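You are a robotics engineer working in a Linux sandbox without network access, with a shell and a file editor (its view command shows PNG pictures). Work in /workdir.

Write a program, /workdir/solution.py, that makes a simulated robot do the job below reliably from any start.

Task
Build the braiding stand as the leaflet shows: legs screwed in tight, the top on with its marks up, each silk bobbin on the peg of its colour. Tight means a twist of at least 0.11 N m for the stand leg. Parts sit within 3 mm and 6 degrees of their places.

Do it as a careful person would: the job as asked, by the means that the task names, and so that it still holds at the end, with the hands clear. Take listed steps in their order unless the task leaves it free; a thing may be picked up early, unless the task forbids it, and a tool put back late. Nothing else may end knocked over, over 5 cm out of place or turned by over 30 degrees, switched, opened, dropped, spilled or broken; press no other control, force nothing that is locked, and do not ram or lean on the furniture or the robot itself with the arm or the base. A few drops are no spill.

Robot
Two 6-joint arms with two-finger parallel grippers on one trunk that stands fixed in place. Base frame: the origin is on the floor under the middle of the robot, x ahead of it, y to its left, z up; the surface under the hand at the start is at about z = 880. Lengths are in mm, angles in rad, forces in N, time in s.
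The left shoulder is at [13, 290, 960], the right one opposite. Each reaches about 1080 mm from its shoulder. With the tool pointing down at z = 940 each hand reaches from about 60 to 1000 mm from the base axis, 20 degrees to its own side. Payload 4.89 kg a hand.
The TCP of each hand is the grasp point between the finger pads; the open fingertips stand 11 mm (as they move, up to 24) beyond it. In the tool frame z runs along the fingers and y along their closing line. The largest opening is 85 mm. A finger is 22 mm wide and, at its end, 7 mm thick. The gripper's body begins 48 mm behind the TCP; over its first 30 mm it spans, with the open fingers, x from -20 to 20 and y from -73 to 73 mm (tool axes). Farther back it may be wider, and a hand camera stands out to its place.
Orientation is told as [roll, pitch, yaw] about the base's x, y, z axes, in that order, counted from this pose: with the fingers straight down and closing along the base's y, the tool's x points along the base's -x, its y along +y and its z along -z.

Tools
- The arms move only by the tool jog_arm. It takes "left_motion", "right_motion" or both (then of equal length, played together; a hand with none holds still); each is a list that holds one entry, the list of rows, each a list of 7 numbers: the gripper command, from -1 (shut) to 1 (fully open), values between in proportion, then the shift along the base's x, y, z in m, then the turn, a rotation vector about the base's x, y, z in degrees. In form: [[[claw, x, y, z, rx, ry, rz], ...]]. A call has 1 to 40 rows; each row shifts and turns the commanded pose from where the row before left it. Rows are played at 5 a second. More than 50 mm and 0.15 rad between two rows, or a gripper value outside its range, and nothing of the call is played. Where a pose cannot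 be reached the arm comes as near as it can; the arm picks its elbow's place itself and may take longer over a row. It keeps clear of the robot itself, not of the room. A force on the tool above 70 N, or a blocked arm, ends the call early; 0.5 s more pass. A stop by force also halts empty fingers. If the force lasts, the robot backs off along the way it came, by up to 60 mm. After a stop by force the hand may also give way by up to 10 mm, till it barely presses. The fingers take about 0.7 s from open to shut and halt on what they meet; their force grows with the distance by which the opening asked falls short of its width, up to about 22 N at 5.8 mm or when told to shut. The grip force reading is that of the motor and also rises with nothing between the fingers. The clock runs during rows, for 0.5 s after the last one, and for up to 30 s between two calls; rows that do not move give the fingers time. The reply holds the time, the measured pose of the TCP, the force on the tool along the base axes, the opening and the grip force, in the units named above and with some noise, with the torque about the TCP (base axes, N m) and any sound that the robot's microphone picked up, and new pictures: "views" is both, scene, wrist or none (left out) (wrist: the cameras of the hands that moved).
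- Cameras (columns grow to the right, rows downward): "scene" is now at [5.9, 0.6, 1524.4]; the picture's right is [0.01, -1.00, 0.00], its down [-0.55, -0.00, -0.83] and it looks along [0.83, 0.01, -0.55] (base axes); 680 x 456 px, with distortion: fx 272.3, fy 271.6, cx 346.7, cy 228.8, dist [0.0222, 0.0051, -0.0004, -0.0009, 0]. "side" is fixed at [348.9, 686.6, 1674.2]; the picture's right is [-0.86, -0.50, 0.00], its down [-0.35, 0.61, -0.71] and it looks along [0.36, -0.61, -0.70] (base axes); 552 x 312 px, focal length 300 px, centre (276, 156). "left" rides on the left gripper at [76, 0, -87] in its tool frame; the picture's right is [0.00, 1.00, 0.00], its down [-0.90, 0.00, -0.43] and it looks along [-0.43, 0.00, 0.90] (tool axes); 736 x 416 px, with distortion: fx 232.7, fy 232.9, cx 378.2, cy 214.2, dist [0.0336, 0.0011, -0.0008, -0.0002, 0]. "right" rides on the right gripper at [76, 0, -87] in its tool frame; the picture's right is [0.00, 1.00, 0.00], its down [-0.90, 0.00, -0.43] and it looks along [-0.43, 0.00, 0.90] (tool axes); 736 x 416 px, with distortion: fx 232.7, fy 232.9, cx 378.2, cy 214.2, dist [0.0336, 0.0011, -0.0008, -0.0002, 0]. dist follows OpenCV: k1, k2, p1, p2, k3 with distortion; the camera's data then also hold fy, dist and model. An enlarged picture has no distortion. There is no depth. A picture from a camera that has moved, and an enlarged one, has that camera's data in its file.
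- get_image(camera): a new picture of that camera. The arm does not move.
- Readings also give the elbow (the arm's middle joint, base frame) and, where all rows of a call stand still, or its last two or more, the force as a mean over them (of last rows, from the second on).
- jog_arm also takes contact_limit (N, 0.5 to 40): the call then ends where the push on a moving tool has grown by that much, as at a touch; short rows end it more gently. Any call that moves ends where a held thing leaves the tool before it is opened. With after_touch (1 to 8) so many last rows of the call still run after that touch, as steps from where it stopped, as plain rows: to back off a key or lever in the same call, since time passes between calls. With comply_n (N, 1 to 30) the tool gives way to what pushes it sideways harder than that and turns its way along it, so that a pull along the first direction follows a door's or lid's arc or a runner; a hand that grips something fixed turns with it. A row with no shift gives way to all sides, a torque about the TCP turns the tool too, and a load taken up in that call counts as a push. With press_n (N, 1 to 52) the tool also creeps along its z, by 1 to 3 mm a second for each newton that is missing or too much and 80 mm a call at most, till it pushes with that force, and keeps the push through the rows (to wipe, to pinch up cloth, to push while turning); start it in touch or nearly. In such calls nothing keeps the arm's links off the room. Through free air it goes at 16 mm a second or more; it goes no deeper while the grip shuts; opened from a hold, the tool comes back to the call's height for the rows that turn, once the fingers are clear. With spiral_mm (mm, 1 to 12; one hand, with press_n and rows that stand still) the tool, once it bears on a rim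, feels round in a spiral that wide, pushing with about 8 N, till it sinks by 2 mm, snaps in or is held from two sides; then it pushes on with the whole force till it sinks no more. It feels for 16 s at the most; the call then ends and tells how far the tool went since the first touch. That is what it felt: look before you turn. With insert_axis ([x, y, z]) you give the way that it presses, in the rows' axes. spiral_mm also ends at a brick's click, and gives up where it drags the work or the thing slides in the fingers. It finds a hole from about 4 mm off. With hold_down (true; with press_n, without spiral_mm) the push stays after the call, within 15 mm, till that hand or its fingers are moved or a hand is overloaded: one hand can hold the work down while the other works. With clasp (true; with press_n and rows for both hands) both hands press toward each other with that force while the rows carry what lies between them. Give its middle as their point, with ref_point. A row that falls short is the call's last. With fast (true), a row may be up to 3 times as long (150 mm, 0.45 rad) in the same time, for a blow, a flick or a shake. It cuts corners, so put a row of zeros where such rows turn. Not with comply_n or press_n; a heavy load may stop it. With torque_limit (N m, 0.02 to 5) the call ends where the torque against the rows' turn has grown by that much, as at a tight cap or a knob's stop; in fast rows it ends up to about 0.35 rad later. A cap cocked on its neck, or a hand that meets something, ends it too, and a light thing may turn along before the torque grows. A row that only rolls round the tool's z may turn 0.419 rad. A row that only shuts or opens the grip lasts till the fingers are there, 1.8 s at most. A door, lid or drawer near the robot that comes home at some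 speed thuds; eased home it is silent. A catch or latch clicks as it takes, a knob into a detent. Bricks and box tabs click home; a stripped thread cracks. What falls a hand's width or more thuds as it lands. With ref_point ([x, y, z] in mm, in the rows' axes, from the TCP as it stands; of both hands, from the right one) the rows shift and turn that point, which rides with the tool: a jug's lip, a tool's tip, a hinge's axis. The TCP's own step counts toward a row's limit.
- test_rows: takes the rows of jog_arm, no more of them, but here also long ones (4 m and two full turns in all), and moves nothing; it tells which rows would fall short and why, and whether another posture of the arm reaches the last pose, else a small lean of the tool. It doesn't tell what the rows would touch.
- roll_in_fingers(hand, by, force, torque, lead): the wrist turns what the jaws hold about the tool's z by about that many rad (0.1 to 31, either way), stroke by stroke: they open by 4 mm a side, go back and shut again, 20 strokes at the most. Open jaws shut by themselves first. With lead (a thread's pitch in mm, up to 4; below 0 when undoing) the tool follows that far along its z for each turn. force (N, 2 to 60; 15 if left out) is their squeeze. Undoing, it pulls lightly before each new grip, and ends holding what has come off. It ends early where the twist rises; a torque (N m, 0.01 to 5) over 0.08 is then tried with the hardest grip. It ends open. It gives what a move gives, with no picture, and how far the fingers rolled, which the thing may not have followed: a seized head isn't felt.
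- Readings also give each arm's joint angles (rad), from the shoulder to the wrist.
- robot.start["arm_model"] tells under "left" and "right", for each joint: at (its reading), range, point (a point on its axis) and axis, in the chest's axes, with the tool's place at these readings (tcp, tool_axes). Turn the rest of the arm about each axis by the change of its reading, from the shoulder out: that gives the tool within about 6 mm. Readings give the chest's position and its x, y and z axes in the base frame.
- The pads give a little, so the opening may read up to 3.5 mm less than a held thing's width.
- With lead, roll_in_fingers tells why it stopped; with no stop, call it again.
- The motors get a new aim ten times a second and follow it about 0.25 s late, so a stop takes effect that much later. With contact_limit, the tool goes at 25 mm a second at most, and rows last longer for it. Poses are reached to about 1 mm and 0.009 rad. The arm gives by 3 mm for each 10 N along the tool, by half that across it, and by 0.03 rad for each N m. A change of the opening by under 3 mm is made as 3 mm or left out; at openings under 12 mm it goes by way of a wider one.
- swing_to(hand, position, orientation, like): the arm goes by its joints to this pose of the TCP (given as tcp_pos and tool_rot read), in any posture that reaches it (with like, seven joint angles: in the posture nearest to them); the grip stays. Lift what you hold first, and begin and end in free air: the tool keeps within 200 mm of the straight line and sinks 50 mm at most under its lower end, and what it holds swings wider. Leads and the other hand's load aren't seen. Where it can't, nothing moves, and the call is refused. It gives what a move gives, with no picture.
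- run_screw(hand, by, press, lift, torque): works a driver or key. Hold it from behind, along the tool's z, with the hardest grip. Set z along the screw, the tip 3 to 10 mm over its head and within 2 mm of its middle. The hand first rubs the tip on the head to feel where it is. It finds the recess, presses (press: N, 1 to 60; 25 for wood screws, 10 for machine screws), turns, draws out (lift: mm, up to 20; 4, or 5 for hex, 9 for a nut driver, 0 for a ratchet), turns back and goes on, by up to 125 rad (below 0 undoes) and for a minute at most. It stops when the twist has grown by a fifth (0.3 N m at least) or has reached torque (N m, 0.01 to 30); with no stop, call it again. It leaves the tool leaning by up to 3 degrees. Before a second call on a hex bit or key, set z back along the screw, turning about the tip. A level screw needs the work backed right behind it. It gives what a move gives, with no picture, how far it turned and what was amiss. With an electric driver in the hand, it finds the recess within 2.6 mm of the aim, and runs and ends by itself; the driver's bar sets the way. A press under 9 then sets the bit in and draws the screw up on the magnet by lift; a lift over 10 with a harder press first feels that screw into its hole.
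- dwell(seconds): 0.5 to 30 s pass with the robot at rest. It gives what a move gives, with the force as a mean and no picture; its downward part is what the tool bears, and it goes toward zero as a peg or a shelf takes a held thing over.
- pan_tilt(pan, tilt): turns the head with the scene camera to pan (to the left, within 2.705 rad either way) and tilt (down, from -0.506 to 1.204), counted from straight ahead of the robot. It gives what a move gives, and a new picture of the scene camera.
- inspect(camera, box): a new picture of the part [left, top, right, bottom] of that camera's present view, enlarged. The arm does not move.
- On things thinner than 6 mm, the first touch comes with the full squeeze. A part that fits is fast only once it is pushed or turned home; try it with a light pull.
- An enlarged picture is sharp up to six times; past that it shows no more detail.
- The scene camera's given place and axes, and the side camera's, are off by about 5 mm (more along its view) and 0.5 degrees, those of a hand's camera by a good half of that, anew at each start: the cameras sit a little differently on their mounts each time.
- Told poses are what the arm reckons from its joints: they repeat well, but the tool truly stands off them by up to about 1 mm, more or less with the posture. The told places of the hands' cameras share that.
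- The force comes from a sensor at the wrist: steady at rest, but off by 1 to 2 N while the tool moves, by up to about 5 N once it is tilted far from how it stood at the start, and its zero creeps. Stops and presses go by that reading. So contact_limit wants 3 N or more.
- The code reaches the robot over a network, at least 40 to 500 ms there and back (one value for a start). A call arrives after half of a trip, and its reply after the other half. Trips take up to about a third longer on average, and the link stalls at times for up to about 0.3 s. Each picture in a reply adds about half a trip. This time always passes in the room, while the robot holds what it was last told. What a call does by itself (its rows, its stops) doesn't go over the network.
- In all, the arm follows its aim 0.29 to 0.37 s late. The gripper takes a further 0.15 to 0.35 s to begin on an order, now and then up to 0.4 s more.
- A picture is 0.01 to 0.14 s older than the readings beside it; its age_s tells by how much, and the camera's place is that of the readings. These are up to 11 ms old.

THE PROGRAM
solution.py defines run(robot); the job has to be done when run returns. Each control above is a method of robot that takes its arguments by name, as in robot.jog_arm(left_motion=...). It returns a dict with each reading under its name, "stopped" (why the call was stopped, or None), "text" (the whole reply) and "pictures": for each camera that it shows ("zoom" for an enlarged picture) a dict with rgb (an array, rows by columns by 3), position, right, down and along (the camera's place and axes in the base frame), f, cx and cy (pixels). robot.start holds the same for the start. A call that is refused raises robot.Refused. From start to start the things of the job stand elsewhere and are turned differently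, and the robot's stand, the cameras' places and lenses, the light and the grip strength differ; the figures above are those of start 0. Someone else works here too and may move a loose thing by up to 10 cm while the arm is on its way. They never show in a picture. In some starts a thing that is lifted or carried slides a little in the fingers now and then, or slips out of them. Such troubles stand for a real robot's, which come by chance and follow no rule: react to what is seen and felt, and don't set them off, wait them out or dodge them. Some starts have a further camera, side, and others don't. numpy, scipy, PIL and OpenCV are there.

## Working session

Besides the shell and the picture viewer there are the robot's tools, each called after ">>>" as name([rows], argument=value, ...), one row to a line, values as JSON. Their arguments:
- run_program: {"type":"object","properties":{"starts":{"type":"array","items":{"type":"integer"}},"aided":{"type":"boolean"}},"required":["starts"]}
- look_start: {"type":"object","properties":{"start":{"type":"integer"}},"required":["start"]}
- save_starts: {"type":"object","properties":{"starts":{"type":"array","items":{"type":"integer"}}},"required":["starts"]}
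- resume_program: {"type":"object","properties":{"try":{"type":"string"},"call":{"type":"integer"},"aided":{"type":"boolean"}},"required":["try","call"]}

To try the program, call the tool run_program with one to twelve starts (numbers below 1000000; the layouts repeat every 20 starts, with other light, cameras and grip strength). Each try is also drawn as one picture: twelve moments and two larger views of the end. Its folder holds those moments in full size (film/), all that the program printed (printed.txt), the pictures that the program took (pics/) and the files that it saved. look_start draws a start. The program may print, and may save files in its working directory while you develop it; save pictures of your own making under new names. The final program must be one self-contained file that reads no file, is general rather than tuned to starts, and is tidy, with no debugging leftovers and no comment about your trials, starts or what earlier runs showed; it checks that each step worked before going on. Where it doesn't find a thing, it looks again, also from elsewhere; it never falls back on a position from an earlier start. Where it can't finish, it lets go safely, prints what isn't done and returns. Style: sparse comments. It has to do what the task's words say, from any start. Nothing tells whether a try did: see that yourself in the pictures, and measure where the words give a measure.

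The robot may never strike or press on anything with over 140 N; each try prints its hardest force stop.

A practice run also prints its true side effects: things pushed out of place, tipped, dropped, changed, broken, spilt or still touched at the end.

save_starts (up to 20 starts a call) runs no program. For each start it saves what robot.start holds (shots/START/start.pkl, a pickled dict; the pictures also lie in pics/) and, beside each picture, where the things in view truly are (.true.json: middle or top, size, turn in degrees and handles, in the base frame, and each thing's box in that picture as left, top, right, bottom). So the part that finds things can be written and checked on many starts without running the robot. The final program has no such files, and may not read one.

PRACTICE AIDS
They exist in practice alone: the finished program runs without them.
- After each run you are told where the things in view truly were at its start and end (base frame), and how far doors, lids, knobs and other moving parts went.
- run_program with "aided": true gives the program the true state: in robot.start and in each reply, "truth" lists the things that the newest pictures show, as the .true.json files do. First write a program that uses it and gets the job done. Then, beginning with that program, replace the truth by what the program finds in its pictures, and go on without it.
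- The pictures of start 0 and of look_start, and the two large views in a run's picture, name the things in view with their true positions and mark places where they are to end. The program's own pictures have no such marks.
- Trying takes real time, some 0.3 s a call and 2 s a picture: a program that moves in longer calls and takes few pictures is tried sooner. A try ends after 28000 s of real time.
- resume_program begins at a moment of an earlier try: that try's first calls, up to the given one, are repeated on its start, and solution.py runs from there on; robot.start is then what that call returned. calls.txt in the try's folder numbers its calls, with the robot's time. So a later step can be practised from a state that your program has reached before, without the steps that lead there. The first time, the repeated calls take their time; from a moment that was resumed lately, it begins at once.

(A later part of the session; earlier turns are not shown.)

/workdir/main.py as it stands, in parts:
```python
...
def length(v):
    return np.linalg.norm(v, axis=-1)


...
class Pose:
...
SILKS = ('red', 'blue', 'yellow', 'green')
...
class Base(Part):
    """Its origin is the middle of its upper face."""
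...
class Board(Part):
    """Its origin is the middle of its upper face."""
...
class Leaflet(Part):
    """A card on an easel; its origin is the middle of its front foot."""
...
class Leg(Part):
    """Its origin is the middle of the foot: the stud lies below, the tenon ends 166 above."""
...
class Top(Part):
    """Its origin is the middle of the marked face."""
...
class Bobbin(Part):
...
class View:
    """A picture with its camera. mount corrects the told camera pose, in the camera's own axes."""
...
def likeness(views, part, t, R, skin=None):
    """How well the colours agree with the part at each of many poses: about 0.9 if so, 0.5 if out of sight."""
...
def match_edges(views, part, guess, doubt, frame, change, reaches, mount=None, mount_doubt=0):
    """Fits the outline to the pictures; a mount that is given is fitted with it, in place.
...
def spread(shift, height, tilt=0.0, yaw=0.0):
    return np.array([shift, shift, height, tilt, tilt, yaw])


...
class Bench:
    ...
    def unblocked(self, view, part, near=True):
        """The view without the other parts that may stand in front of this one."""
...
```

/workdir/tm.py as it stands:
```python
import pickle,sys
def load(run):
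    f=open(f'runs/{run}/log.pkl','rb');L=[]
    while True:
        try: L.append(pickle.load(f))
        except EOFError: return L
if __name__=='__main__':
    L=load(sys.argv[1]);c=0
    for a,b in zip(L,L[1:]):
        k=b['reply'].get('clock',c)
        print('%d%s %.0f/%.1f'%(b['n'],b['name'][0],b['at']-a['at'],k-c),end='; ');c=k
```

```bash
cd /workdir; cat replay.py; cat show.sh; cat sim.py; ls runs | tail -20
```

```text
# replays a try with its own solution.py and stores every refit/seek with its views and the truth
import sys,os,glob,pickle,importlib.util,copy,numpy as np
from PIL import Image
from tm import load
class Done(BaseException): pass
class Replay:
    class Refused(Exception): pass
    def __init__(s,run):
        s.L=load(run);s.k=0;s.dir=f'/workdir/runs/{run}/pics/'
        s.files=sorted(glob.glob(s.dir+'*.png'));s.start=s.fill(s.L[0]['reply'])
    def fill(s,r):
        r=dict(r);P={}
        for name,p in r.get('pictures',{}).items():
            f=next(f for f in s.files if f.endswith('_'+name+'.png'));s.files.remove(f)
            P[name]=dict(p,rgb=np.array(Image.open(f).convert('RGB')),file=f)
        r['pictures']=P;return r
    def __getattr__(s,name):
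        def call(**kw):
            s.k+=1
            if s.k>=len(s.L): raise Done()
            l=s.L[s.k];assert l['name']==name,(s.k,name,l['name'])
            if 'refused' in l['reply']: raise s.Refused(l['reply']['refused'])
            return s.fill(l['reply'])
        return call
def module(run):
    sp=importlib.util.spec_from_file_location('old',f'/workdir/runs/{run}/solution.py');m=importlib.util.module_from_spec(sp);sp.loader.exec_module(m);return m
def tup(p): return None if p is None else (p.t.copy(),p.R.copy())
def main(run):
    m=module(run);cases=[];robot=Replay(run)
    init=m.View.__init__
    def vi(s,picture,mount): init(s,picture,mount);s.pic={k:v for k,v in picture.items() if k!='rgb'}
    m.View.__init__=vi
    def vw(v): return dict(pic=v.pic,eye=tup(v.eye),clear=np.packbits(v.clear>0.5))
    def hook(name):
        f=getattr(m.Job,name)
        def g(self,part,views,*a,**k):
            parts=[self.base,self.board,self.leaflet,*self.loose];h=self.holder(part)
            c=dict(run=run,n=m._S['n'],kind=name,caller=sys._getframe(1).f_code.co_name,index=parts.index(part),name=part.name,poses=[tup(p.pose) for p in parts],views=[vw(v) for v in views],truth=m._S['truth'],hand=tup(h.pose) if h else None)
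            if c['caller']=='<genexpr>': c['caller']=sys._getframe(2).f_code.co_name
            r=f(self,part,views,*a,**k);c['result']=tup(part.pose) if r else None;cases.append(c);return r
        setattr(m.Job,name,g)
    hook('refit');hook('seek')
    os.makedirs(f'/tmp/rp_{run}',exist_ok=True);os.chdir(f'/tmp/rp_{run}')
    try: m.run(robot)
    except Done: pass
    os.chdir('/workdir');os.makedirs('cases',exist_ok=True);pickle.dump(cases,open(f'cases/{run}.pkl','wb'));print(run,len(cases),robot.k,len(robot.L))
if __name__=='__main__':
    for r in sys.argv[1:]: main(r)
# show.sh run from to : log without search noise
awk -v a=${2:-0} -v b=${3:-9999} '$1>=a && $1<=b' runs/$1/out.txt | cut -c1-${W:-170}
# offline planning test: a fake robot that teleports, truth instead of vision
from main import *
import pickle,json,glob,time,sys
np.set_printoptions(precision=2,suppress=True,linewidth=200)
class Fake:
    class Refused(Exception): pass
    def __init__(s,n):
        s.start=pickle.load(open(f'shots/{n}/start.pkl','rb'));s.r=dict(s.start);s.rows=0
    def jog_arm(s,contact_limit=None,torque_limit=None,**kw):
        (k,rows),=kw.items();n=k[:-7];r=s.r
        t=np.array(r[n+'_tcp_pos']);R=Rotation.from_euler('xyz',r[n+'_tool_rot']).as_matrix();r['stopped']=None
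        assert 1<=len(rows[0])<=40
        for w in rows[0]:
            w=np.array(w);rv=np.radians(w[4:]);assert length(w[1:4])<=.05 and (length(rv)<=.15 or length(rv)<.419 and abs(unit(rv)@R[:,2])>.9999),w
            t=t+w[1:4]*1000;R=turn(rv)@R;s.rows+=1
        r[n+'_tcp_pos']=t;r[n+'_tool_rot']=Rotation.from_matrix(R).as_euler('xyz');r[n+'_grip_width']=(w[0]+1)*42.5 or s.w
        r[n+'_torque']=[0,0,0]
        if torque_limit and s.leg.screwed>20: r['stopped']='torque';r[n+'_torque']=[0,0,.2]
        return r
class J(Job):
    def survey(s):
        for h in s.hands: s.park(h)
        T=json.load(open(glob.glob(f'shots/{s.n}/pics/*scene.true.json')[0]));T=T['things'] if isinstance(T,dict) else T
        l=max([t for t in T if t['name']=='stand leg'],key=lambda x:x['centre'][1])['centre'];B=np.array([l[0]-168,l[1]+190,916.]);d=s.shift(B)
        B=B+d;s.base.pose=Pose(B);s.board.pose=Pose(B+[68,0,-24]);s.leaflet.pose=Pose(B+[232,-143,-36])
        for leg,sl in zip(s.legs,Board.slots): leg.pose=s.board.pose@Pose(sl)
        t=[t for t in T if t['name']=='round stand top'][0];s.top.pose=level(t['centre']+Z*9+d,np.radians(t['yaw']))
        bs=[t for t in T if t['name']=='silk bobbin'];s.rng.shuffle(bs)
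        for b,t in zip(s.bobbins,bs): b.pose=level(t['centre']+d) if t['tilt']<45 else level(t['centre']+d,np.radians(t['yaw']-90))@Pose(0,turn(Y*np.pi/2))
        s.out=[]
    def sight(s,*a): pass
    sight_base=sight_load=sight
    def refit(s,part,*a,**k):
        if isinstance(part,Leg) and part.screwed>20: part.pose=part.pose+Z*(916-part.pose.t[2])
        return True
    def sight_legs(s,*a): return True
    def review(s): pass
    def best_grasp(s,part,*a,**k):
        r=Job.best_grasp(s,part,*a,**k)
        if r: s.robot.w=r[1].width;s.robot.leg=part
        return r
    def pick(s,part,*a):
        s.t0=time.time();h=Job.pick(s,part,*a);s.out.append('%s%s%d/%d'%(part.name[0].upper(),h.name[0],np.degrees(np.arccos(min(1,-h.pose.axis[2]))),part.grasp.opening));return h
    def set_down(s,h,host,seats):
        r=Job.set_down(s,h,host,seats);s.out.append(('>%d '%np.degrees(np.arccos(min(1,-h.pose.axis[2])))) if host is s.base else '>board ');return r
    def note(s,t): s.out.append('[%s]'%t)
def lower(self,goal,force,beyond=0):
    self.slide(goal);return 0
Hand.lower=lower;Hand.look=lambda *a:None
def go(n,seed=0,shift=lambda B:np.zeros(3),cls=J):
    j=cls(Fake(n));j.n=n;j.rng=np.random.default_rng(seed);j.shift=shift;t0=time.time()
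    j.build()
    if not all(p.done for p in j.loose): j.out.append('FAILED')
    print(n,''.join(j.out),j.robot.rows,'%.0fs'%(time.time()-t0),flush=True);return j
if __name__=='__main__':
    for n in map(int,sys.argv[1:]): go(n,n)
008_start13
008_start15
008_start16
008_start19
008_start4
008_start9
009_start0
009_start10
009_start11
009_start12
009_start13
009_start15
009_start16
009_start19
009_start4
009_start9
010_start0
010_start12
010_start2
010_start5
```

```bash
cd /workdir; grep -v -e 'locate.* 0\.[0-4]' runs/010_start5/out.txt | cut -c1-170 | sed -n 1,210p
```

```text
   0    0.0 SURVEY
   1    2.7     jog l 10 [ 329.2  518.9 1200.1] q-0.84 F [ 0.3 -0.2  0.6] Tz 0.0 w 85.1  
   2    5.1     jog r 8 [ 329.8 -518.7 1199.9] q-0.84 F [-0.1 -0.3 -0.5] Tz -0.02 w 85.1  
   7    6.3       locate top 0.52 moved 2.2 [ 846.5 -234.   890.7] tilt 3.0 yaw -9.9 ERR [ 197.5 -551.   -10.3] (tilt 0 yaw 139.0)
   7    6.3   CALIBRATE left
   8   15.3     jog l 13 [ 591.3   13.7 1087.9] q0.48 F [-0.3 -1.   0.9] Tz 0.03 w 85.1  
  10   19.4     jog l 15 [ 589.3  -75.7 1028.2] q-1.02 F [-0.1  0.2  0.9] Tz -0.05 w 85.1  
  12   24.2     jog l 19 [ 639.1   30.6 1056.7] q0.90 F [ 0.2 -0.1  0.3] Tz 0.0 w 85.1  
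  13   24.2    mount [-1.05  1.05  1.16  0.31 -0.22  0.25] [602.6  15.2 917.5] tilt 0.0 yaw -0.2 ERR [0.6 0.2 0.5] (tilt 0 yaw -90.0)
  13   24.2   CALIBRATE right
  14   28.3     jog l 14 [ 329.3  520.1 1198.8] q-0.85 F [ 0.3 -0.2  0.1] Tz -0.01 w 85.1  
  15   32.1     jog r 14 [ 589.8   15.5 1087.7] q0.53 F [ 0.3 -0.3 -0.7] Tz 0.02 w 85.1  
  17   36.1     jog r 15 [ 586.7  106.7 1027. ] q-0.98 F [-1.   0.4  0. ] Tz -0.01 w 85.1  
  19   40.9     jog r 19 [ 634.5   -3.5 1057. ] q0.94 F [-0.3 -0.3 -0.2] Tz -0.01 w 85.1  
  20   40.9    mount [ 0.26 -0.2   1.    0.17  0.    0.64] [601.9  15.8 918.3] tilt 0.0 yaw -0.2 ERR [-0.1  0.8  1.3] (tilt 0 yaw -90.0)
  20   40.9 FIT_LEG [-37.  37.   0.]
  20   40.9   PICK leg
  21   45.2     jog r 6 [ 769.6 -175.7 1114. ] q0.94 F [ 0.1  0.9 -0.9] Tz -0.01 w 44.5  
  21   45.2   SIGHT right leg
  23   49.9     jog r 18 [ 770.5 -173.5 1035.8] q0.94 F [ 0.2  0.3 -0.1] Tz 0.0 w 44.5  
  25   52.1     jog r 2 [ 770.4 -173.6 1036. ] q0.94 F [ 0.1 -0.2  0.1] Tz 0.01 w 23.2  
  25   52.1    picked right lean 0 grip [ -0.74  -0.59 124.68]
  26   53.7     jog r 4 [ 770.6 -173.4 1065.6] q0.94 F [ 0.2 -0.3 -1.5] Tz -0.01 w 23.2  
  26   53.7   SIGHT_LOAD right
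  27   53.7    grip [ -0.81  -0.45 124.56] [ 0.    0.01 -1.  ]
  27   53.7   SET_DOWN right base
  28   57.0     jog r 11 [ 564.2   52.7 1076.8] q0.29 F [ 0.1  0.1 -1.2] Tz 0.0 w 23.2  
  28   57.0   SIGHT_LOAD right
  29   57.0    grip [ -0.61  -0.49 124.56] [ 0.    0.01 -1.  ]
  30   57.0   SIGHT_BASE right
  31   60.7     jog r 10 [ 564.4   52.  1046.8] q0.30 F [ 0.  -0.1  0.1] Tz 0.0 w 23.2 stopped in row 10 (right hand): the force on the tool changed by as much as was ask
  31   60.7   SCREW right leg [-37.  37.   0.]
  32   65.4     jog r 20 [ 565.4   52.5 1046.1] q2.96 F [-2.7 -1.   3. ] Tz 0.02 w 23.2  
  33   67.4     jog r 2 [ 565.4   52.5 1046.1] q2.96 F [ 0.1 -0.5 -0.7] Tz -0.01 w 32.8  
  34   71.4     jog r 16 [ 566.    52.5 1046.9] q-2.95 F [-0.4  0.3 -0.3] Tz -0.01 w 32.8  
  35   73.1     jog r 2 [ 566.    52.6 1047.1] q-2.95 F [-0.8  0.9 -0.3] Tz -0.01 w 23.6  
  36   77.5     jog r 16 [ 565.7   52.9 1045.9] q2.95 F [-0.1  1.6  3.6] Tz 0.02 w 23.6  
  37   79.5     jog r 2 [ 565.8   53.  1045.8] q2.95 F [ 0.1 -0.1 -0.6] Tz 0.01 w 33.1  
  38   83.5     jog r 16 [ 565.9   52.6 1045.4] q-2.95 F [-0.1  0.2 -0.9] Tz -0.01 w 33.1  
  39   85.2     jog r 2 [ 565.8   52.7 1045.5] q-2.95 F [-0.6  0.6 -0.4] Tz 0.0 w 23.9  
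  40   89.3     jog r 16 [ 565.4   52.6 1044.4] q2.95 F [-0.3  0.   3.5] Tz 0.01 w 23.9  
  41   91.2     jog r 2 [ 565.4   52.6 1044.4] q2.96 F [-0.1  0.1 -0.4] Tz -0.02 w 33.7  
  42   95.2     jog r 16 [ 565.5   52.2 1044.1] q-2.95 F [ 0.   0.3 -1.2] Tz -0.01 w 33.7  
  43   97.1     jog r 2 [ 565.5   52.3 1044.2] q-2.95 F [-1.2  1.3 -1.1] Tz 0.01 w 23.6  
  44  101.1     jog r 16 [ 565.1   52.6 1042.8] q2.95 F [-0.2 -0.5  4.1] Tz 0.02 w 23.6  
  45  103.0     jog r 2 [ 565.1   52.6 1042.8] q2.95 F [ 0.  -0.2 -0.6] Tz -0.01 w 33.1  
  46  107.0     jog r 16 [ 565.3   52.7 1042.8] q-2.96 F [ 0.1 -0.2 -0.9] Tz 0.0 w 33.1  
  47  108.5     jog r 2 [ 565.3   52.6 1042.8] q-2.95 F [ 0.2 -0.3 -1.1] Tz -0.01 w 23.6  
  48  114.9     jog r 39 [ 564.8   52.8 1042. ] q1.70 F [-0.5 -0.3 -1. ] Tz -0.19 w 23.2 stopped in row 28 (right hand): the torque grew by the amount asked; the commande
  48  114.9   LET_GO right leg
  49  116.5     jog r 2 [ 564.8   52.8 1042. ] q1.69 F [-0.2 -0.1 -1.2] Tz -0.01 w 43.9  
  50  118.0     jog r 4 [ 564.8   52.5 1120.2] q1.69 F [ 0.3  0.3 -1.3] Tz -0.01 w 43.9  
  52  118.0   SIGHT_BASE right
  52  118.0 FIT_LEG [37. 37.  0.]
  52  118.0   PICK leg
  53  121.8     jog r 10 [ 768.6 -235.3 1114.2] q1.12 F [ 0.2  0.4 -0.3] Tz 0.01 w 43.9  
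  53  121.8   SIGHT right leg
  55  126.5     jog r 18 [ 770.8 -233.8 1036.3] q1.12 F [-0.1  0.2 -0.6] Tz -0.01 w 43.9  
  57  128.3     jog r 2 [ 770.7 -233.7 1036.2] q1.12 F [ 0.1  0.  -0.3] Tz 0.0 w 23.9  
  57  128.3    picked right lean 0 grip [ -0.66  -0.89 124.93]
  58  129.8     jog r 4 [ 770.9 -233.8 1065.5] q1.12 F [-0.2 -0.2 -1.1] Tz -0.01 w 23.9  
  58  129.8   SIGHT_LOAD right
  59  129.8    grip [ -0.52  -0.49 124.47] [ 0.    0.01 -1.  ]
  59  129.8   SET_DOWN right base
  60  133.6     jog r 13 [ 639.3   51.3 1076.6] q0.24 F [-0.2 -1.  -1.6] Tz 0.0 w 23.9  
  60  133.6   SIGHT_LOAD right
  61  133.6    grip [ -0.32  -0.56 124.47] [ 0.    0.01 -1.  ]
  62  133.6   SIGHT_BASE right
  63  137.2     jog r 10 [ 639.3   52.5 1046.7] q0.24 F [ 0.1  0.3 -0.6] Tz -0.01 w 23.9 stopped in row 10 (right hand): the force on the tool changed by as much as was a
  63  137.2   SCREW right leg [37. 37.  0.]
  64  142.1     jog r 21 [ 639.1   52.8 1045.9] q2.95 F [2.5 0.3 1.3] Tz 0.02 w 23.9  
  65  143.7     jog r 2 [ 637.3   52.4 1044.8] q2.95 F [-0.4  0.  -1. ] Tz 0.0 w 33.7  
  66  147.6     jog r 16 [ 638.    52.6 1046.5] q-2.96 F [-0.7  1.5 -0.1] Tz 0.0 w 33.7  
  67  149.4     jog r 2 [ 638.5   52.5 1047. ] q-2.96 F [-0.1 -1.6  0.2] Tz 0.0 w 23.6  
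  68  153.3     jog r 16 [ 638.8   52.2 1046. ] q2.94 F [ 0.1 -0.5  3.3] Tz 0.02 w 23.6  
  69  154.9     jog r 2 [ 638.8   52.2 1044. ] q2.94 F [ 0.2 -0.7 -0.9] Tz 0.0 w 33.1  
  70  158.8     jog r 16 [ 638.    52.2 1045.8] q-2.96 F [-0.5  0.7 -0.6] Tz 0.0 w 33.1  
  71  160.6     jog r 2 [ 638.    52.  1045.8] q-2.96 F [-0.5  0.2 -1. ] Tz -0.02 w 23.2  
  72  164.5     jog r 16 [ 638.1   52.1 1044.5] q2.94 F [-1.2 -3.1  3.8] Tz 0.01 w 23.2  
  73  166.5     jog r 2 [ 638.1   52.  1044.5] q2.94 F [-0.2 -0.3 -0.2] Tz 0.0 w 32.8  
  74  170.4     jog r 16 [ 638.4   52.2 1043.6] q-2.96 F [-0.2  0.4 -1.3] Tz 0.0 w 32.8  
  75  172.0     jog r 2 [ 638.4   52.4 1044.6] q-2.96 F [-0.5  1.1 -0.2] Tz 0.0 w 23.6  
  76  175.9     jog r 16 [ 638.7   52.2 1043.5] q2.94 F [0.2 0.7 4. ] Tz 0.02 w 23.6  
  77  177.9     jog r 2 [ 638.7   52.2 1043.6] q2.94 F [-0.1  0.  -0.8] Tz 0.01 w 33.1  
  78  181.8     jog r 16 [ 638.    52.4 1042.9] q-2.96 F [-0.3 -1.  -0.4] Tz 0.0 w 33.1  
  79  183.4     jog r 2 [ 638.1   52.4 1043. ] q-2.96 F [-0.3  0.1 -0.4] Tz 0.01 w 23.9  
  80  189.8     jog r 39 [ 639.2   52.  1041.9] q1.69 F [ 0.6  0.3 -0.3] Tz -0.21 w 23.9 stopped in row 28 (right hand): the torque grew by the amount asked; the commande
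  80  189.8   LET_GO right leg
  81  191.5     jog r 2 [ 639.2   52.1 1042. ] q1.69 F [-0.5  0.3 -1.2] Tz 0.01 w 44.5  
  82  193.1     jog r 4 [ 639.4   52.1 1119.3] q1.69 F [ 0.1  0.1 -0.8] Tz 0.0 w 44.5  
  84  193.1   SIGHT_BASE right
  84  193.1 FIT_LEG [-37. -37.   0.]
  84  193.1   PICK leg
  85  196.7     jog r 10 [ 768.5 -295.7 1114.2] q1.03 F [-0.3  0.4 -0.6] Tz 0.0 w 44.5  
  85  196.7   SIGHT right leg
  87  201.6     jog r 19 [ 771.  -293.7 1035.2] q1.04 F [-0.3 -0.1 -0.9] Tz 0.01 w 44.5  
  89  203.7     jog r 2 [ 771.  -293.7 1035.4] q1.04 F [-0.1  0.2 -0.2] Tz 0.01 w 23.9  
  89  203.7    picked right lean 0 grip [  0.52  -0.68 124.2 ]
  90  205.2     jog r 4 [ 770.9 -294.  1065.2] q1.04 F [ 0.2 -0.1 -1.3] Tz -0.01 w 23.9  
  90  205.2   SIGHT_LOAD right
  91  205.2       locate leg 0.54 moved 3.2 [ 770.4 -292.7 1016.3] tilt 1.0 yaw -0.2 ERR [-0.6  1.3 10.3] (tilt 0 yaw -90.0)
  91  205.2    grip [  2.95   1.15 126.8 ] [-0.02 -0.01 -1.  ]
  91  205.2   SET_DOWN right base
  92  209.4     jog r 15 [ 564.7  -20.8 1079. ] q-0.05 F [ 0.4  0.2 -1.1] Tz 0.01 w 23.9  
  92  209.4   SIGHT_LOAD right
  93  209.4    grip [  0.43   1.12 136.12] [-0.   -0.01 -1.  ]
  94  209.4   SIGHT_BASE right
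  95  211.1     jog r 1 [ 564.9  -21.2 1088.1] q-0.06 F [-0.1  0.5 -1.5] Tz 0.0 w 23.9  
  95  211.1   SIGHT_LOAD right
  96  211.1    grip [  0.37   1.09 136.43] [-0.   -0.01 -1.  ]
  97  211.1   SIGHT_BASE right
  98  214.6     jog r 10 [ 564.7  -21.3 1058.6] q-0.06 F [-0.3  0.5 -0.2] Tz 0.01 w 23.9 stopped in row 10 (right hand): the force on the tool changed by as much as was a
  98  214.6   SCREW right leg [-37. -37.   0.]
  99  220.0     jog r 23 [ 565.1  -21.2 1057.9] q2.94 F [-0.3 -0.3  2.2] Tz 0.03 w 23.9  
 100  221.5     jog r 2 [ 565.   -21.6 1056.9] q2.94 F [-0.7 -0.1 -0.7] Tz 0.01 w 33.7  
 101  225.5     jog r 16 [ 565.   -21.3 1046.9] q-2.95 F [-0.2 -0.2 -0.6] Tz -0.01 w 33.7  
 102  227.0     jog r 2 [ 565.   -21.3 1047. ] q-2.94 F [-0.5 -0.2 -0.5] Tz 0.01 w 23.6  
 103  231.0     jog r 16 [ 565.   -21.1 1045.9] q2.96 F [ 0.  -0.2  3.6] Tz 0.03 w 23.6  
 104  233.0     jog r 2 [ 565.   -21.2 1045.9] q2.96 F [-0.1  0.  -0.9] Tz 0.01 w 33.1  
 105  236.9     jog r 16 [ 565.   -20.7 1045.9] q-2.95 F [-0.3 -0.3 -0.4] Tz 0.01 w 33.1  
 106  238.7     jog r 2 [ 565.   -21.  1045.9] q-2.95 F [ 0.  -1.7 -0.4] Tz 0.01 w 23.2  
 107  242.6     jog r 16 [ 565.2  -21.1 1044.6] q2.95 F [ 0.3 -0.9  3.8] Tz 0.01 w 23.2  
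 108  244.6     jog r 2 [ 565.2  -21.1 1044.5] q2.96 F [ 0.2  0.6 -0.5] Tz 0.0 w 32.8  
 109  248.5     jog r 16 [ 565.1  -21.1 1044.3] q-2.96 F [ 0.2 -0.2 -0.6] Tz 0.01 w 32.8  
 110  250.1     jog r 2 [ 565.2  -21.2 1044.5] q-2.95 F [-0.3 -1.1 -0.3] Tz -0.01 w 23.6  
 111  254.0     jog r 16 [ 564.8  -21.1 1043.5] q2.95 F [-0.3 -0.5  3.4] Tz 0.02 w 23.6  
 112  256.0     jog r 2 [ 564.8  -21.1 1043.5] q2.95 F [-0.1 -0.3 -0.7] Tz 0.01 w 33.1  
 113  259.9     jog r 16 [ 564.9  -21.1 1043.3] q-2.95 F [-0.2 -0.1 -0.4] Tz 0.0 w 33.1  
 114  261.5     jog r 2 [ 564.9  -21.1 1043.4] q-2.95 F [-0.2 -0.2 -0.4] Tz 0.01 w 23.9  
 115  267.9     jog r 40 [ 564.6  -21.2 1042.6] q1.33 F [-0.4 -0.1 -0.6] Tz -0.16 w 23.9 stopped in row 27 (right hand): the torque grew by the amount asked; the commande
 115  267.9   LET_GO right leg
 116  269.4     jog r 2 [ 564.6  -21.2 1042.6] q1.33 F [-0.4  0.  -1.1] Tz 0.01 w 44.5  
 117  271.0     jog r 4 [ 564.4  -21.5 1120.3] q1.33 F [ 0.2  0.1 -0.8] Tz 0.0 w 44.5  
 119  271.0   SIGHT_BASE right
 119  271.0 FIT_LEG [ 37. -37.   0.]
 119  271.0   PICK leg
 120  275.0     jog r 12 [ 769.  -355.7 1113.7] q-0.36 F [ 0.1 -0.3 -1.3] Tz 0.0 w 44.5  
 120  275.0   SIGHT right leg
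 122  279.7     jog r 18 [ 770.3 -353.8 1036. ] q-0.35 F [ 0.7  0.3 -0.6] Tz 0.01 w 44.5  
 124  281.8     jog r 2 [ 770.3 -353.8 1036.1] q-0.35 F [ 0.5  0.6 -0.6] Tz 0.01 w 23.2  
 124  281.8    picked right lean 0 grip [ -0.21  -0.19 124.91]
 125  283.3     jog r 4 [ 770.6 -354.  1065.5] q-0.35 F [-0.1  0.2 -1.2] Tz 0.0 w 23.2  
 125  283.3   SIGHT_LOAD right
 126  283.3    grip [ -0.17   0.19 126.1 ] [ 0.  0. -1.]
 126  283.3   SET_DOWN right base
 127  287.1     jog r 13 [ 639.1  -20.7 1078.8] q-0.38 F [-0.2 -0.1 -1. ] Tz 0.0 w 23.2  
 127  287.1   SIGHT_LOAD right
 128  287.1    grip [ -0.03   0.23 126.12] [ 0.  0. -1.]
 129  287.1   SIGHT_BASE right
 130  290.8     jog r 10 [ 639.3  -20.8 1048.2] q-0.37 F [-0.1  0.4  0. ] Tz 0.02 w 23.2 stopped in row 10 (right hand): the force on the tool changed by as much as was a
 130  290.8   SCREW right leg [ 37. -37.   0.]
 131  296.1     jog r 23 [ 639.   -21.6 1047.6] q2.63 F [3.2 4.  2. ] Tz 0.04 w 23.2  
 132  297.9     jog r 2 [ 639.   -21.5 1047.6] q2.63 F [-0.2  0.2  0.1] Tz 0.01 w 32.8  
 133  301.6     jog r 15 [ 638.5  -21.2 1047.3] q-2.94 F [ 0.   0.  -0.7] Tz 0.01 w 32.8  
 134  303.4     jog r 2 [ 638.5  -21.5 1047.7] q-2.94 F [-0.4  0.7 -0.2] Tz 0.02 w 23.9  
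 135  307.3     jog r 16 [ 638.5  -21.7 1046.8] q2.95 F [0.  0.5 3.9] Tz 0.04 w 23.9  
 136  309.3     jog r 2 [ 638.4  -21.7 1046.8] q2.95 F [ 0.5 -0.1 -0.8] Tz 0.01 w 33.1  
 137  313.2     jog r 16 [ 638.4  -21.5 1045.9] q-2.95 F [ 0.1  0.1 -0.6] Tz 0.01 w 33.1  
 138  315.0     jog r 2 [ 638.4  -21.4 1046.1] q-2.95 F [-0.5  0.7 -0.4] Tz 0.0 w 23.2  
 139  318.9     jog r 16 [ 638.4  -21.7 1045.1] q2.95 F [-1.1  0.1  3.9] Tz 0.03 w 23.2  
 140  321.1     jog r 2 [ 638.4  -21.7 1045.2] q2.95 F [-0.3  0.2 -0.3] Tz 0.01 w 32.8  
 141  325.2     jog r 16 [ 637.9  -21.5 1044.9] q-2.95 F [-0.1  0.  -0.5] Tz 0.01 w 32.8  
 142  326.9     jog r 2 [ 637.9  -21.5 1044.7] q-2.95 F [-0.3  0.2 -0.5] Tz 0.0 w 23.6  
 143  330.9     jog r 16 [ 638.2  -21.8 1043.4] q2.95 F [-0.7 -0.2  3.8] Tz 0.03 w 23.6  
 144  332.8     jog r 2 [ 638.1  -21.8 1043.4] q2.95 F [-0.2 -0.3 -0.6] Tz 0.01 w 33.1  
 145  336.8     jog r 16 [ 638.3  -21.7 1043.6] q-2.96 F [ 0.   0.  -0.7] Tz 0.01 w 33.1  
 146  338.5     jog r 2 [ 638.3  -21.5 1043.8] q-2.96 F [-0.5  0.8 -0.2] Tz 0.01 w 23.9  
 147  344.9     jog r 40 [ 639.3  -21.8 1042.9] q1.39 F [0.7 1.4 0.4] Tz -0.19 w 23.9 stopped in row 28 (right hand): the torque grew by the amount asked; the commanded p
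 147  344.9   LET_GO right leg
 148  346.6     jog r 2 [ 639.3  -21.8 1043. ] q1.38 F [ 0.2  0.3 -0.4] Tz 0.01 w 44.5  
 149  348.2     jog r 4 [ 639.   -21.8 1120.8] q1.38 F [ 0.   0.1 -1.5] Tz 0.0 w 44.5  
 151  348.2   SIGHT_BASE right
 151  348.2 FIT top
 151  348.2   PICK top
 152  352.7     jog r 14 [ 329.7 -519.6 1199.4] q-0.84 F [-0.9 -0.6 -0.1] Tz 0.0 w 44.5  
 153  355.7     jog l 10 [611.3 292.5 951.8] q-0.99 F [ 0.5  0.3 -0.5] Tz 0.0 w 72.4  
 153  355.7   SIGHT left top
 155  359.0     jog l 10 [611.  291.5 914.6] q-0.99 F [-0.3  0.7 -0.4] Tz 0.02 w 72.4  
 157  361.5     jog l 2 [610.8 291.4 914.8] q-1.00 F [ 0.3  0.7 -0.2] Tz 0.07 w 54.4  
 157  361.5    picked left lean 0 grip [ 0.03 46.5   4.21]
 158  363.2     jog l 5 [610.7 291.2 957. ] q-1.00 F [ 0.5  0.1 -2.4] Tz -0.01 w 54.4  
 158  363.2   SIGHT_LOAD left
 159  363.2    grip [-0.01 47.04  4.76] [-0.  0. -1.]
 159  363.2   SET_DOWN left base
 159  363.2   SIGHT_LEGS left
 160  367.7     jog l 15 [ 675.7  -61.7 1132.4] q-1.35 F [ 0.8  0.8 -2.2] Tz 0.02 w 54.4  
 162  370.1     jog l 6 [ 557.2   27.6 1130.1] q-1.39 F [ 0.3  0.2 -1.9] Tz 0.02 w 54.4  
 162  370.1   SIGHT_LOAD left
 163  370.1    grip [-0.05 46.94  8.35] [ 0.  0. -1.]
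 164  373.6     jog l 12 [ 558.1   28.6 1092.6] q-1.42 F [-0.4  1.4  4.8] Tz 0.03 w 54.4  
 164  373.6   LET_GO left top
 165  376.0     jog l 2 [ 558.    28.6 1092.7] q-1.42 F [ 0.5  0.8 -0.1] Tz 0.01 w 72.7  
 166  377.4     jog l 2 [ 557.8   28.7 1127.8] q-1.42 F [ 0.6  0.4 -0.4] Tz 0.0 w 72.7  
 167  377.4   SIGHT_BASE left
 167  377.4   SIGHT left top
 168  377.4 FIT blue bobbin
 168  377.4   PICK blue bobbin
 169  382.6     jog l 16 [ 330.   518.1 1199.7] q-0.84 F [ 0.5 -0.2 -0.4] Tz 0.0 w 72.7  
 170  385.9     jog r 12 [ 634.7 -281.2  975.1] q0.30 F [ 0.6  0.  -0.2] Tz 0.0 w 54.4  
 170  385.9   SIGHT right blue bobbin
 172  389.6     jog r 13 [ 636.3 -281.3  925.9] q0.30 F [ 0.2  0.2 -0.8] Tz 0.0 w 54.4  
 174  391.6     jog r 2 [ 636.3 -281.2  926.1] q0.30 F [ 0.2  0.5 -0.5] Tz 0.0 w 36.0  
 174  391.6    picked right lean 22 grip [ 0.9   0.09 13.3 ]
 175  393.4     jog r 5 [ 636.2 -281.3  973.3] q0.30 F [-0.3  0.3 -1.4] Tz 0.01 w 36.0  
 175  393.4   SIGHT_LOAD right
 176  393.4    grip [ 1.02  0.28 13.57] [-0.37 -0.   -0.93]
 176  393.4   SET_DOWN right base
 177  400.1     jog r 23 [636.7 121.3 997.8] q1.76 F [-0.2  0.2 -1.2] Tz -0.02 w 36.0  
 177  400.1   SIGHT_LOAD right
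 178  400.1    grip [ 1.05  0.28 13.56] [-0.37 -0.   -0.93]
```

```bash
cd /workdir; cat > cs.py <<'EOF'
# offline access to recorded fit cases
import pickle,glob,sys,numpy as np
from PIL import Image
import main as M
from main import *
np.set_printoptions(precision=1,suppress=True,linewidth=200)
def P(t): return None if t is None else Pose(*t)
def cases(pat='*'):
    return [c for f in sorted(glob.glob(f'/workdir/cases/{pat}.pkl')) for c in pickle.load(open(f,'rb'))]
def view(v):
    pic=dict(v['pic']);pic['rgb']=np.array(Image.open(pic['file']).convert('RGB'))
    w=View(pic,np.zeros(6));w.eye=P(v['eye']);w.clear=np.unpackbits(v['clear'])[:w.clear.size].reshape(w.clear.shape).astype(np.float32);return w
class B(Job):
    def __init__(s,c):
        s.hands=[];s.base,s.board,s.leaflet,s.top=Base(),Board(),Leaflet(),Top();s.legs=[Leg() for _ in range(4)];s.bobbins=[Bobbin(k) for k in SILKS];s.loose=[*s.legs,s.top,*s.bobbins]
        s.all=[s.base,s.board,s.leaflet,*s.loose]
        for p,t in zip(s.all,c['poses']): p.pose=P(t)
        s.part=s.all[c['index']];s.views=[view(v) for v in c['views']];s.hand=P(c['hand'])
def err(c,part,pose):
    name={Top:'round stand top',Bobbin:'silk bobbin',Leg:'stand leg',Base:'braiding stand base'}.get(type(part))
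    if pose is None: return None
    x=pose({Leg:Z*78,Base:Z}.get(type(part),part.middle));ts=[t for t in c['truth'] if t['name']==name]
    if not ts: return np.full(3,np.nan)
    t=min(ts,key=lambda t:length(t['centre']-x));return x-t['centre']
EOF
cat > e1.py <<'EOF'
from cs import *
for c in cases():
    if c['kind']!='refit' or c['name']!=sys.argv[1] and not c['name'].endswith(sys.argv[1]): continue
    b=B(c);p=b.part;r=P(c['result'])
    vs=[b.unblocked(v,p) for v in b.views]
    s=''
    if r is not None:
        col=likeness(vs,p,r.t[None],r.R[None])[0];_,sup=match_edges(vs,p,r,spread(.01,.01),Pose(r.t),np.zeros(6),p.reaches[-1:]);s='col %.2f sup %.2f sc %.2f tilt %.1f'%(col,sup,np.sqrt(col*sup),np.degrees(r.tilt))
    print(c['run'][4:],c['n'],c['caller'],len(vs),'prior',err(c,p,p.pose),'res',err(c,p,r),s)
EOF
python3 e1.py leg
```

```text
start0 22 sight 1 prior [0.9 0.7 0.1] res [ 0.5  0.3 -0.3] col 0.70 sup 0.78 sc 0.74 tilt 0.2
start0 24 pick 1 prior [ 0.5  0.3 -0.3] res [0.5 0.3 0.2] col 0.78 sup 0.78 sc 0.78 tilt 0.2
start0 27 sight_load 1 prior [-0.6 -0.6  0.2] res [ 0.2 -0.1  0.2] col 0.77 sup 0.80 sc 0.78 tilt 0.6
start0 29 sight_load 1 prior [-0.2  1.3 -0.1] res [-0.3  1.2  0.1] col 0.96 sup 0.83 sc 0.90 tilt 0.7
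start0 52 fit_leg 2 prior [0.1 0.8 0.2] res [0.2 0.8 0.3] col 0.91 sup 0.80 sc 0.85 tilt 0.1
start0 54 sight 1 prior [1.2 0.7 0.1] res [0.4 0.2 0. ] col 0.63 sup 0.79 sc 0.70 tilt 0.2
start0 56 pick 1 prior [0.4 0.2 0. ] res [0.8 0.1 0. ] col 0.72 sup 0.80 sc 0.76 tilt 0.3
start0 59 sight_load 1 prior [ 0.9  0.4 -0.1] res [ 0.7  0.1 -0. ] col 0.70 sup 0.75 sc 0.73 tilt 0.7
start0 61 sight_load 1 prior [0.1 1.1 0.5] res [-0.1  0.9  0.7] col 0.95 sup 0.82 sc 0.89 tilt 1.1
start0 84 fit_leg 2 prior [-0.3  0.3  0.4] res [ 0.  -0.3  0.8] col 0.92 sup 0.89 sc 0.91 tilt 0.1
start0 86 sight 1 prior [1.4 0.7 0.1] res [ 0.4  0.  -0.4] col 0.64 sup 0.77 sc 0.70 tilt 0.2
start0 88 pick 1 prior [ 0.4  0.  -0.4] res [0.8 0.  0.3] col 0.73 sup 0.75 sc 0.74 tilt 0.3
start0 91 sight_load 1 prior [ 0.8 -0.1 -0.2] res [ 1.   0.  -0.3] col 0.70 sup 0.72 sc 0.71 tilt 1.0
start0 93 sight_load 1 prior [ 0.2  1.4 -0.4] res [ 0.   1.3 -0.1] col 0.93 sup 0.83 sc 0.88 tilt 1.3
start0 352 fit_leg 2 prior [-0.   0.4  0.1] res [-0.8  0.7  0.3] col 0.84 sup 0.88 sc 0.86 tilt 0.1
start0 354 sight 1 prior [1.7 0.7 0.1] res [0.1 0.6 0.1] col 0.71 sup 0.76 sc 0.74 tilt 0.1
start0 356 pick 1 prior [0.1 0.6 0.1] res [0.3 0.9 0.3] col 0.78 sup 0.78 sc 0.78 tilt 0.3
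start0 359 sight_load 1 prior [0.7 1.1 0.7] res [1.  1.  0.5] col 0.73 sup 0.76 sc 0.74 tilt 0.2
start0 361 sight_load 1 prior [ 0.2  0.4 -0.3] res [ 0.1  0.3 -0.2] col 0.94 sup 0.84 sc 0.89 tilt 0.0
start0 384 fit_leg 2 prior [-0.5  0.8  0.3] res [0.1 0.4 0.4] col 0.92 sup 0.88 sc 0.90 tilt 0.2
start12 22 sight 1 prior [-0.8  0.1 -0.6] res [-0.1 -0.4 -0.5] col 0.62 sup 0.82 sc 0.72 tilt 0.0
start12 24 pick 1 prior [-0.1 -0.4 -0.5] res [ 0.  -0.6 -0.8] col 0.72 sup 0.69 sc 0.70 tilt 0.1
start12 27 sight_load 1 prior [-0.1 -0.2 29.6] res [-1.   2.4 26.1] col 0.67 sup 0.46 sc 0.56 tilt 1.7
start12 29 sight_load 1 prior [-7.  -1.8 25.6] res None 
start12 30 sight_load 2 prior [-7.1 -1.7 25.7] res [-2.9 -0.5 -1.8] col 0.89 sup 0.56 sc 0.71 tilt 2.9
start12 33 sight_load 1 prior [-2.7 -0.9 -1.4] res [ 0.3 -0.4 -0.8] col 0.88 sup 0.87 sc 0.87 tilt 2.1
start12 56 fit_leg 2 prior [ 0.3 -0.6 -0.5] res [-0.1 -1.1 -0.8] col 0.84 sup 0.78 sc 0.81 tilt 0.1
start12 58 sight 1 prior [-1.   0.1 -0.6] res [-0.3 -0.3 -0.5] col 0.57 sup 0.81 sc 0.68 tilt 0.1
start12 60 pick 1 prior [-0.3 -0.3 -0.5] res [-0.2 -0.4 -0.7] col 0.75 sup 0.82 sc 0.78 tilt 0.1
start12 63 sight_load 1 prior [ 0.8 -0.2 -1. ] res [ 0.  -0.7 -1. ] col 0.70 sup 0.74 sc 0.72 tilt 0.0
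start12 65 sight_load 1 prior [ 1.   0.  -1.1] res [ 0.7 -0.2 -0.8] col 0.96 sup 0.79 sc 0.87 tilt 0.0
start12 88 fit_leg 2 prior [ 0.1 -0.5 -0.7] res [-0.1  0.  -0.4] col 0.88 sup 0.80 sc 0.84 tilt 0.1
start12 90 sight 1 prior [-1.2  0.1 -0.6] res [-0.2 -0.4 -0.7] col 0.60 sup 0.88 sc 0.73 tilt 0.1
start12 92 pick 1 prior [-0.2 -0.4 -0.7] res [-0.3 -0.4 -0.9] col 0.79 sup 0.85 sc 0.82 tilt 0.1
start12 95 sight_load 1 prior [ 1.  -0.7 -1.3] res [ 0.2 -1.3 -2.8] col 0.72 sup 0.68 sc 0.70 tilt 0.4
start12 97 sight_load 1 prior [ 1.4 -0.6 -2.4] res [ 0.7 -1.  -0.6] col 0.93 sup 0.80 sc 0.86 tilt 0.0
start12 120 fit_leg 2 prior [ 0.3 -0.2 -0.4] res [-0.  -0.7 -0.5] col 0.87 sup 0.84 sc 0.86 tilt 0.1
start12 122 sight 1 prior [-1.4  0.1 -0.6] res [ 0.1 -0.2 -0.8] col 0.69 sup 0.80 sc 0.74 tilt 0.1
start12 124 pick 1 prior [ 0.1 -0.2 -0.8] res [-0.  -0.4 -0.5] col 0.81 sup 0.80 sc 0.80 tilt 0.1
start12 127 sight_load 1 prior [-0.1 -0.4 -1. ] res [ 0.2 -0.6 -1. ] col 0.77 sup 0.78 sc 0.77 tilt 0.0
start12 129 sight_load 1 prior [ 0.7 -0.8 -0.9] res [ 0.6 -0.8 -1. ] col 0.96 sup 0.83 sc 0.90 tilt 0.0
start12 152 fit_leg 2 prior [ 0.3 -0.2 -0.4] res [ 0.3 -0.5 -0.8] col 0.89 sup 0.81 sc 0.85 tilt 0.0
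start2 22 sight 1 prior [-0.4  4.4  0.7] res [ 1.4 -1.1 10.4] col 0.75 sup 0.41 sc 0.55 tilt 0.5
start2 24 sight 1 prior [ 1.4 -1.1 10.4] res [ 0.6 -0.4 10.9] col 0.71 sup 0.46 sc 0.57 tilt 0.4
start2 26 pick 1 prior [ 0.6 -0.4 10.9] res [-3.4  2.5 10.1] col 0.74 sup 0.44 sc 0.57 tilt 1.8
start2 29 sight 1 prior [-3.4  2.5 10.1] res [0.3 0.  1.4] col 0.68 sup 0.79 sc 0.73 tilt 0.2
start2 31 sight 1 prior [0.3 0.  1.4] res [ 0.6 -0.2  1.1] col 0.66 sup 0.82 sc 0.73 tilt 0.1
start2 33 pick 1 prior [ 0.6 -0.2  1.1] res [0.4 0.2 0.8] col 0.78 sup 0.76 sc 0.77 tilt 0.1
start2 36 sight_load 1 prior [0.6 0.2 0.9] res [-0.  -0.3  1.3] col 0.75 sup 0.69 sc 0.72 tilt 0.7
start2 38 sight_load 1 prior [0.1 0.2 0.6] res [0.2 0.2 0.4] col 0.91 sup 0.84 sc 0.87 tilt 0.9
start2 61 fit_leg 2 prior [ 0.4 -0.5  0.8] res [ 0.7 -0.7  1.3] col 0.84 sup 0.80 sc 0.82 tilt 0.2
start2 63 sight 1 prior [-0.5  4.4  0.7] res [-5.4  4.8 -1.1] col 0.84 sup 0.36 sc 0.55 tilt 3.1
start2 65 pick 1 prior [-5.4  4.8 -1.1] res [-4.1  3.6 -0.3] col 0.74 sup 0.51 sc 0.61 tilt 5.8
start2 68 sight_load 1 prior [-4.3  3.8 -1. ] res [ 0.4 -0.6  2.6] col 0.71 sup 0.60 sc 0.65 tilt 2.3
start2 70 sight_load 1 prior [1.2 0.2 3.1] res [0.6 0.3 1.1] col 0.76 sup 0.55 sc 0.64 tilt 1.5
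start2 75 sight_load 1 prior [0.1 1.  0.7] res [1.9 0.7 0.1] col 0.75 sup 0.61 sc 0.68 tilt 2.5
start2 82 sight 1 prior [2.5 0.7 1. ] res [ 1.3  0.5 -1.8] col 0.87 sup 0.89 sc 0.88 tilt 1.5
start2 84 pick 1 prior [ 1.3  0.5 -1.8] res [ 1.   1.  -1.5] col 0.92 sup 0.86 sc 0.89 tilt 1.5
start2 106 fit_leg 2 prior [0.4 0.8 0.6] res [ 0.9  0.5 -1.2] col 0.88 sup 0.88 sc 0.88 tilt 0.2
start2 109 sight 1 prior [-0.6  4.4  0.7] res None 
start2 109 sight 1 prior [-0.6  4.4  0.7] res [-0.8 -1.2  8.5] col 0.65 sup 0.44 sc 0.53 tilt 0.6
start2 111 sight 1 prior [-0.8 -1.2  8.5] res [0.7 0.5 0.7] col 0.65 sup 0.76 sc 0.70 tilt 0.1
start2 113 sight 1 prior [0.7 0.5 0.7] res [0.7 0.4 0.1] col 0.64 sup 0.78 sc 0.70 tilt 0.0
start2 115 pick 1 prior [0.7 0.4 0.1] res [0.8 0.3 0.5] col 0.77 sup 0.79 sc 0.78 tilt 0.1
start2 118 sight_load 1 prior [ 1.  -0.2  0.1] res [0.8 0.3 0.6] col 0.73 sup 0.74 sc 0.73 tilt 0.5
start2 120 sight_load 1 prior [0.4 0.1 0.5] res [ 0.4 -0.1  0.6] col 0.84 sup 0.93 sc 0.88 tilt 0.9
start2 143 fit_leg 2 prior [ 0.3 -0.1  0.4] res [ 0.3 -0.5  0.9] col 0.80 sup 0.85 sc 0.83 tilt 0.2
start2 145 sight 1 prior [-0.8  4.4  0.7] res [ 0.4  0.1 -6.7] col 0.67 sup 0.50 sc 0.58 tilt 0.1
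start2 147 pick 1 prior [ 0.4  0.1 -6.7] res [ 0.7  0.1 -5.5] col 0.82 sup 0.55 sc 0.67 tilt 0.1
start2 150 sight_load 1 prior [ 0.1  0.2 -5.9] res [ 0.3 -0.5 -2.4] col 0.82 sup 0.55 sc 0.68 tilt 0.4
start2 152 sight_load 1 prior [ 1.1  0.4 -2.5] res [0.9 0.3 0.4] col 0.93 sup 0.71 sc 0.81 tilt 0.9
start2 175 fit_leg 2 prior [0.2 0.6 0.7] res [ 0.5 -0.   1.1] col 0.88 sup 0.86 sc 0.87 tilt 0.2
start5 22 sight 1 prior [-0.9 -0.4  1. ] res [0.3 0.7 1.3] col 0.68 sup 0.84 sc 0.76 tilt 0.1
start5 24 pick 1 prior [0.3 0.7 1.3] res [0.  0.7 1.3] col 0.76 sup 0.78 sc 0.77 tilt 0.1
start5 27 sight_load 1 prior [-0.8 -0.3  1.1] res [-0.1  0.1  1.3] col 0.76 sup 0.67 sc 0.71 tilt 0.3
start5 29 sight_load 1 prior [-0.2  0.1  1.6] res [-0.3  0.   1.6] col 0.96 sup 0.86 sc 0.91 tilt 0.5
start5 52 fit_leg 2 prior [-0.2  0.4  1.2] res [0.1 0.4 1.3] col 0.85 sup 0.86 sc 0.86 tilt 0.2
start5 54 sight 1 prior [-1.1 -0.4  1. ] res [0.5 0.7 1. ] col 0.65 sup 0.76 sc 0.70 tilt 0.1
start5 56 pick 1 prior [0.5 0.7 1. ] res [0.3 0.6 1.3] col 0.68 sup 0.73 sc 0.71 tilt 0.1
start5 59 sight_load 1 prior [-0.8 -0.5  0.8] res [-0.1 -0.   1.2] col 0.70 sup 0.71 sc 0.70 tilt 0.0
start5 61 sight_load 1 prior [-0.2  0.7  1.1] res [-0.3  0.6  1.1] col 0.95 sup 0.82 sc 0.89 tilt 0.0
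start5 84 fit_leg 2 prior [-0.2 -0.4  1. ] res [ 0.1 -0.2  1.5] col 0.89 sup 0.85 sc 0.87 tilt 0.2
start5 86 sight 1 prior [-1.4 -0.4  1. ] res [0.4 0.6 1.3] col 0.64 sup 0.79 sc 0.71 tilt 0.1
start5 88 pick 1 prior [0.4 0.6 1.3] res [-0.1  0.7  1.2] col 0.70 sup 0.74 sc 0.72 tilt 0.1
start5 91 sight_load 1 prior [-1.4 -0.5 13. ] res [-0.6  1.3 10.3] col 0.71 sup 0.41 sc 0.54 tilt 1.0
start5 93 sight_load 1 prior [-1.5 -1.1 10.3] res [-0.5 -0.5  1. ] col 0.96 sup 0.84 sc 0.90 tilt 1.0
start5 96 sight_load 1 prior [ 0.1 -0.3  1.1] res [ 0.3 -0.2  0.8] col 0.96 sup 0.85 sc 0.90 tilt 0.5
start5 119 fit_leg 2 prior [-0.1 -0.3  1.3] res [ 0.1 -0.3  1.4] col 0.91 sup 0.86 sc 0.88 tilt 0.2
start5 121 sight 1 prior [-1.6 -0.4  1. ] res [0.3 0.7 0.8] col 0.68 sup 0.83 sc 0.75 tilt 0.0
start5 123 pick 1 prior [0.3 0.7 0.8] res [0.4 0.4 1.2] col 0.78 sup 0.76 sc 0.77 tilt 0.1
start5 126 sight_load 1 prior [ 0.7 -0.8  2.7] res [ 0.4 -0.1  1.5] col 0.74 sup 0.71 sc 0.72 tilt 0.8
start5 128 sight_load 1 prior [0.  0.2 0.8] res [-0.1  0.2  0.8] col 0.93 sup 0.84 sc 0.88 tilt 1.1
start5 151 fit_leg 2 prior [-0.1 -0.3  1.4] res [ 0.4 -0.1  1.3] col 0.88 sup 0.87 sc 0.88 tilt 0.2
```

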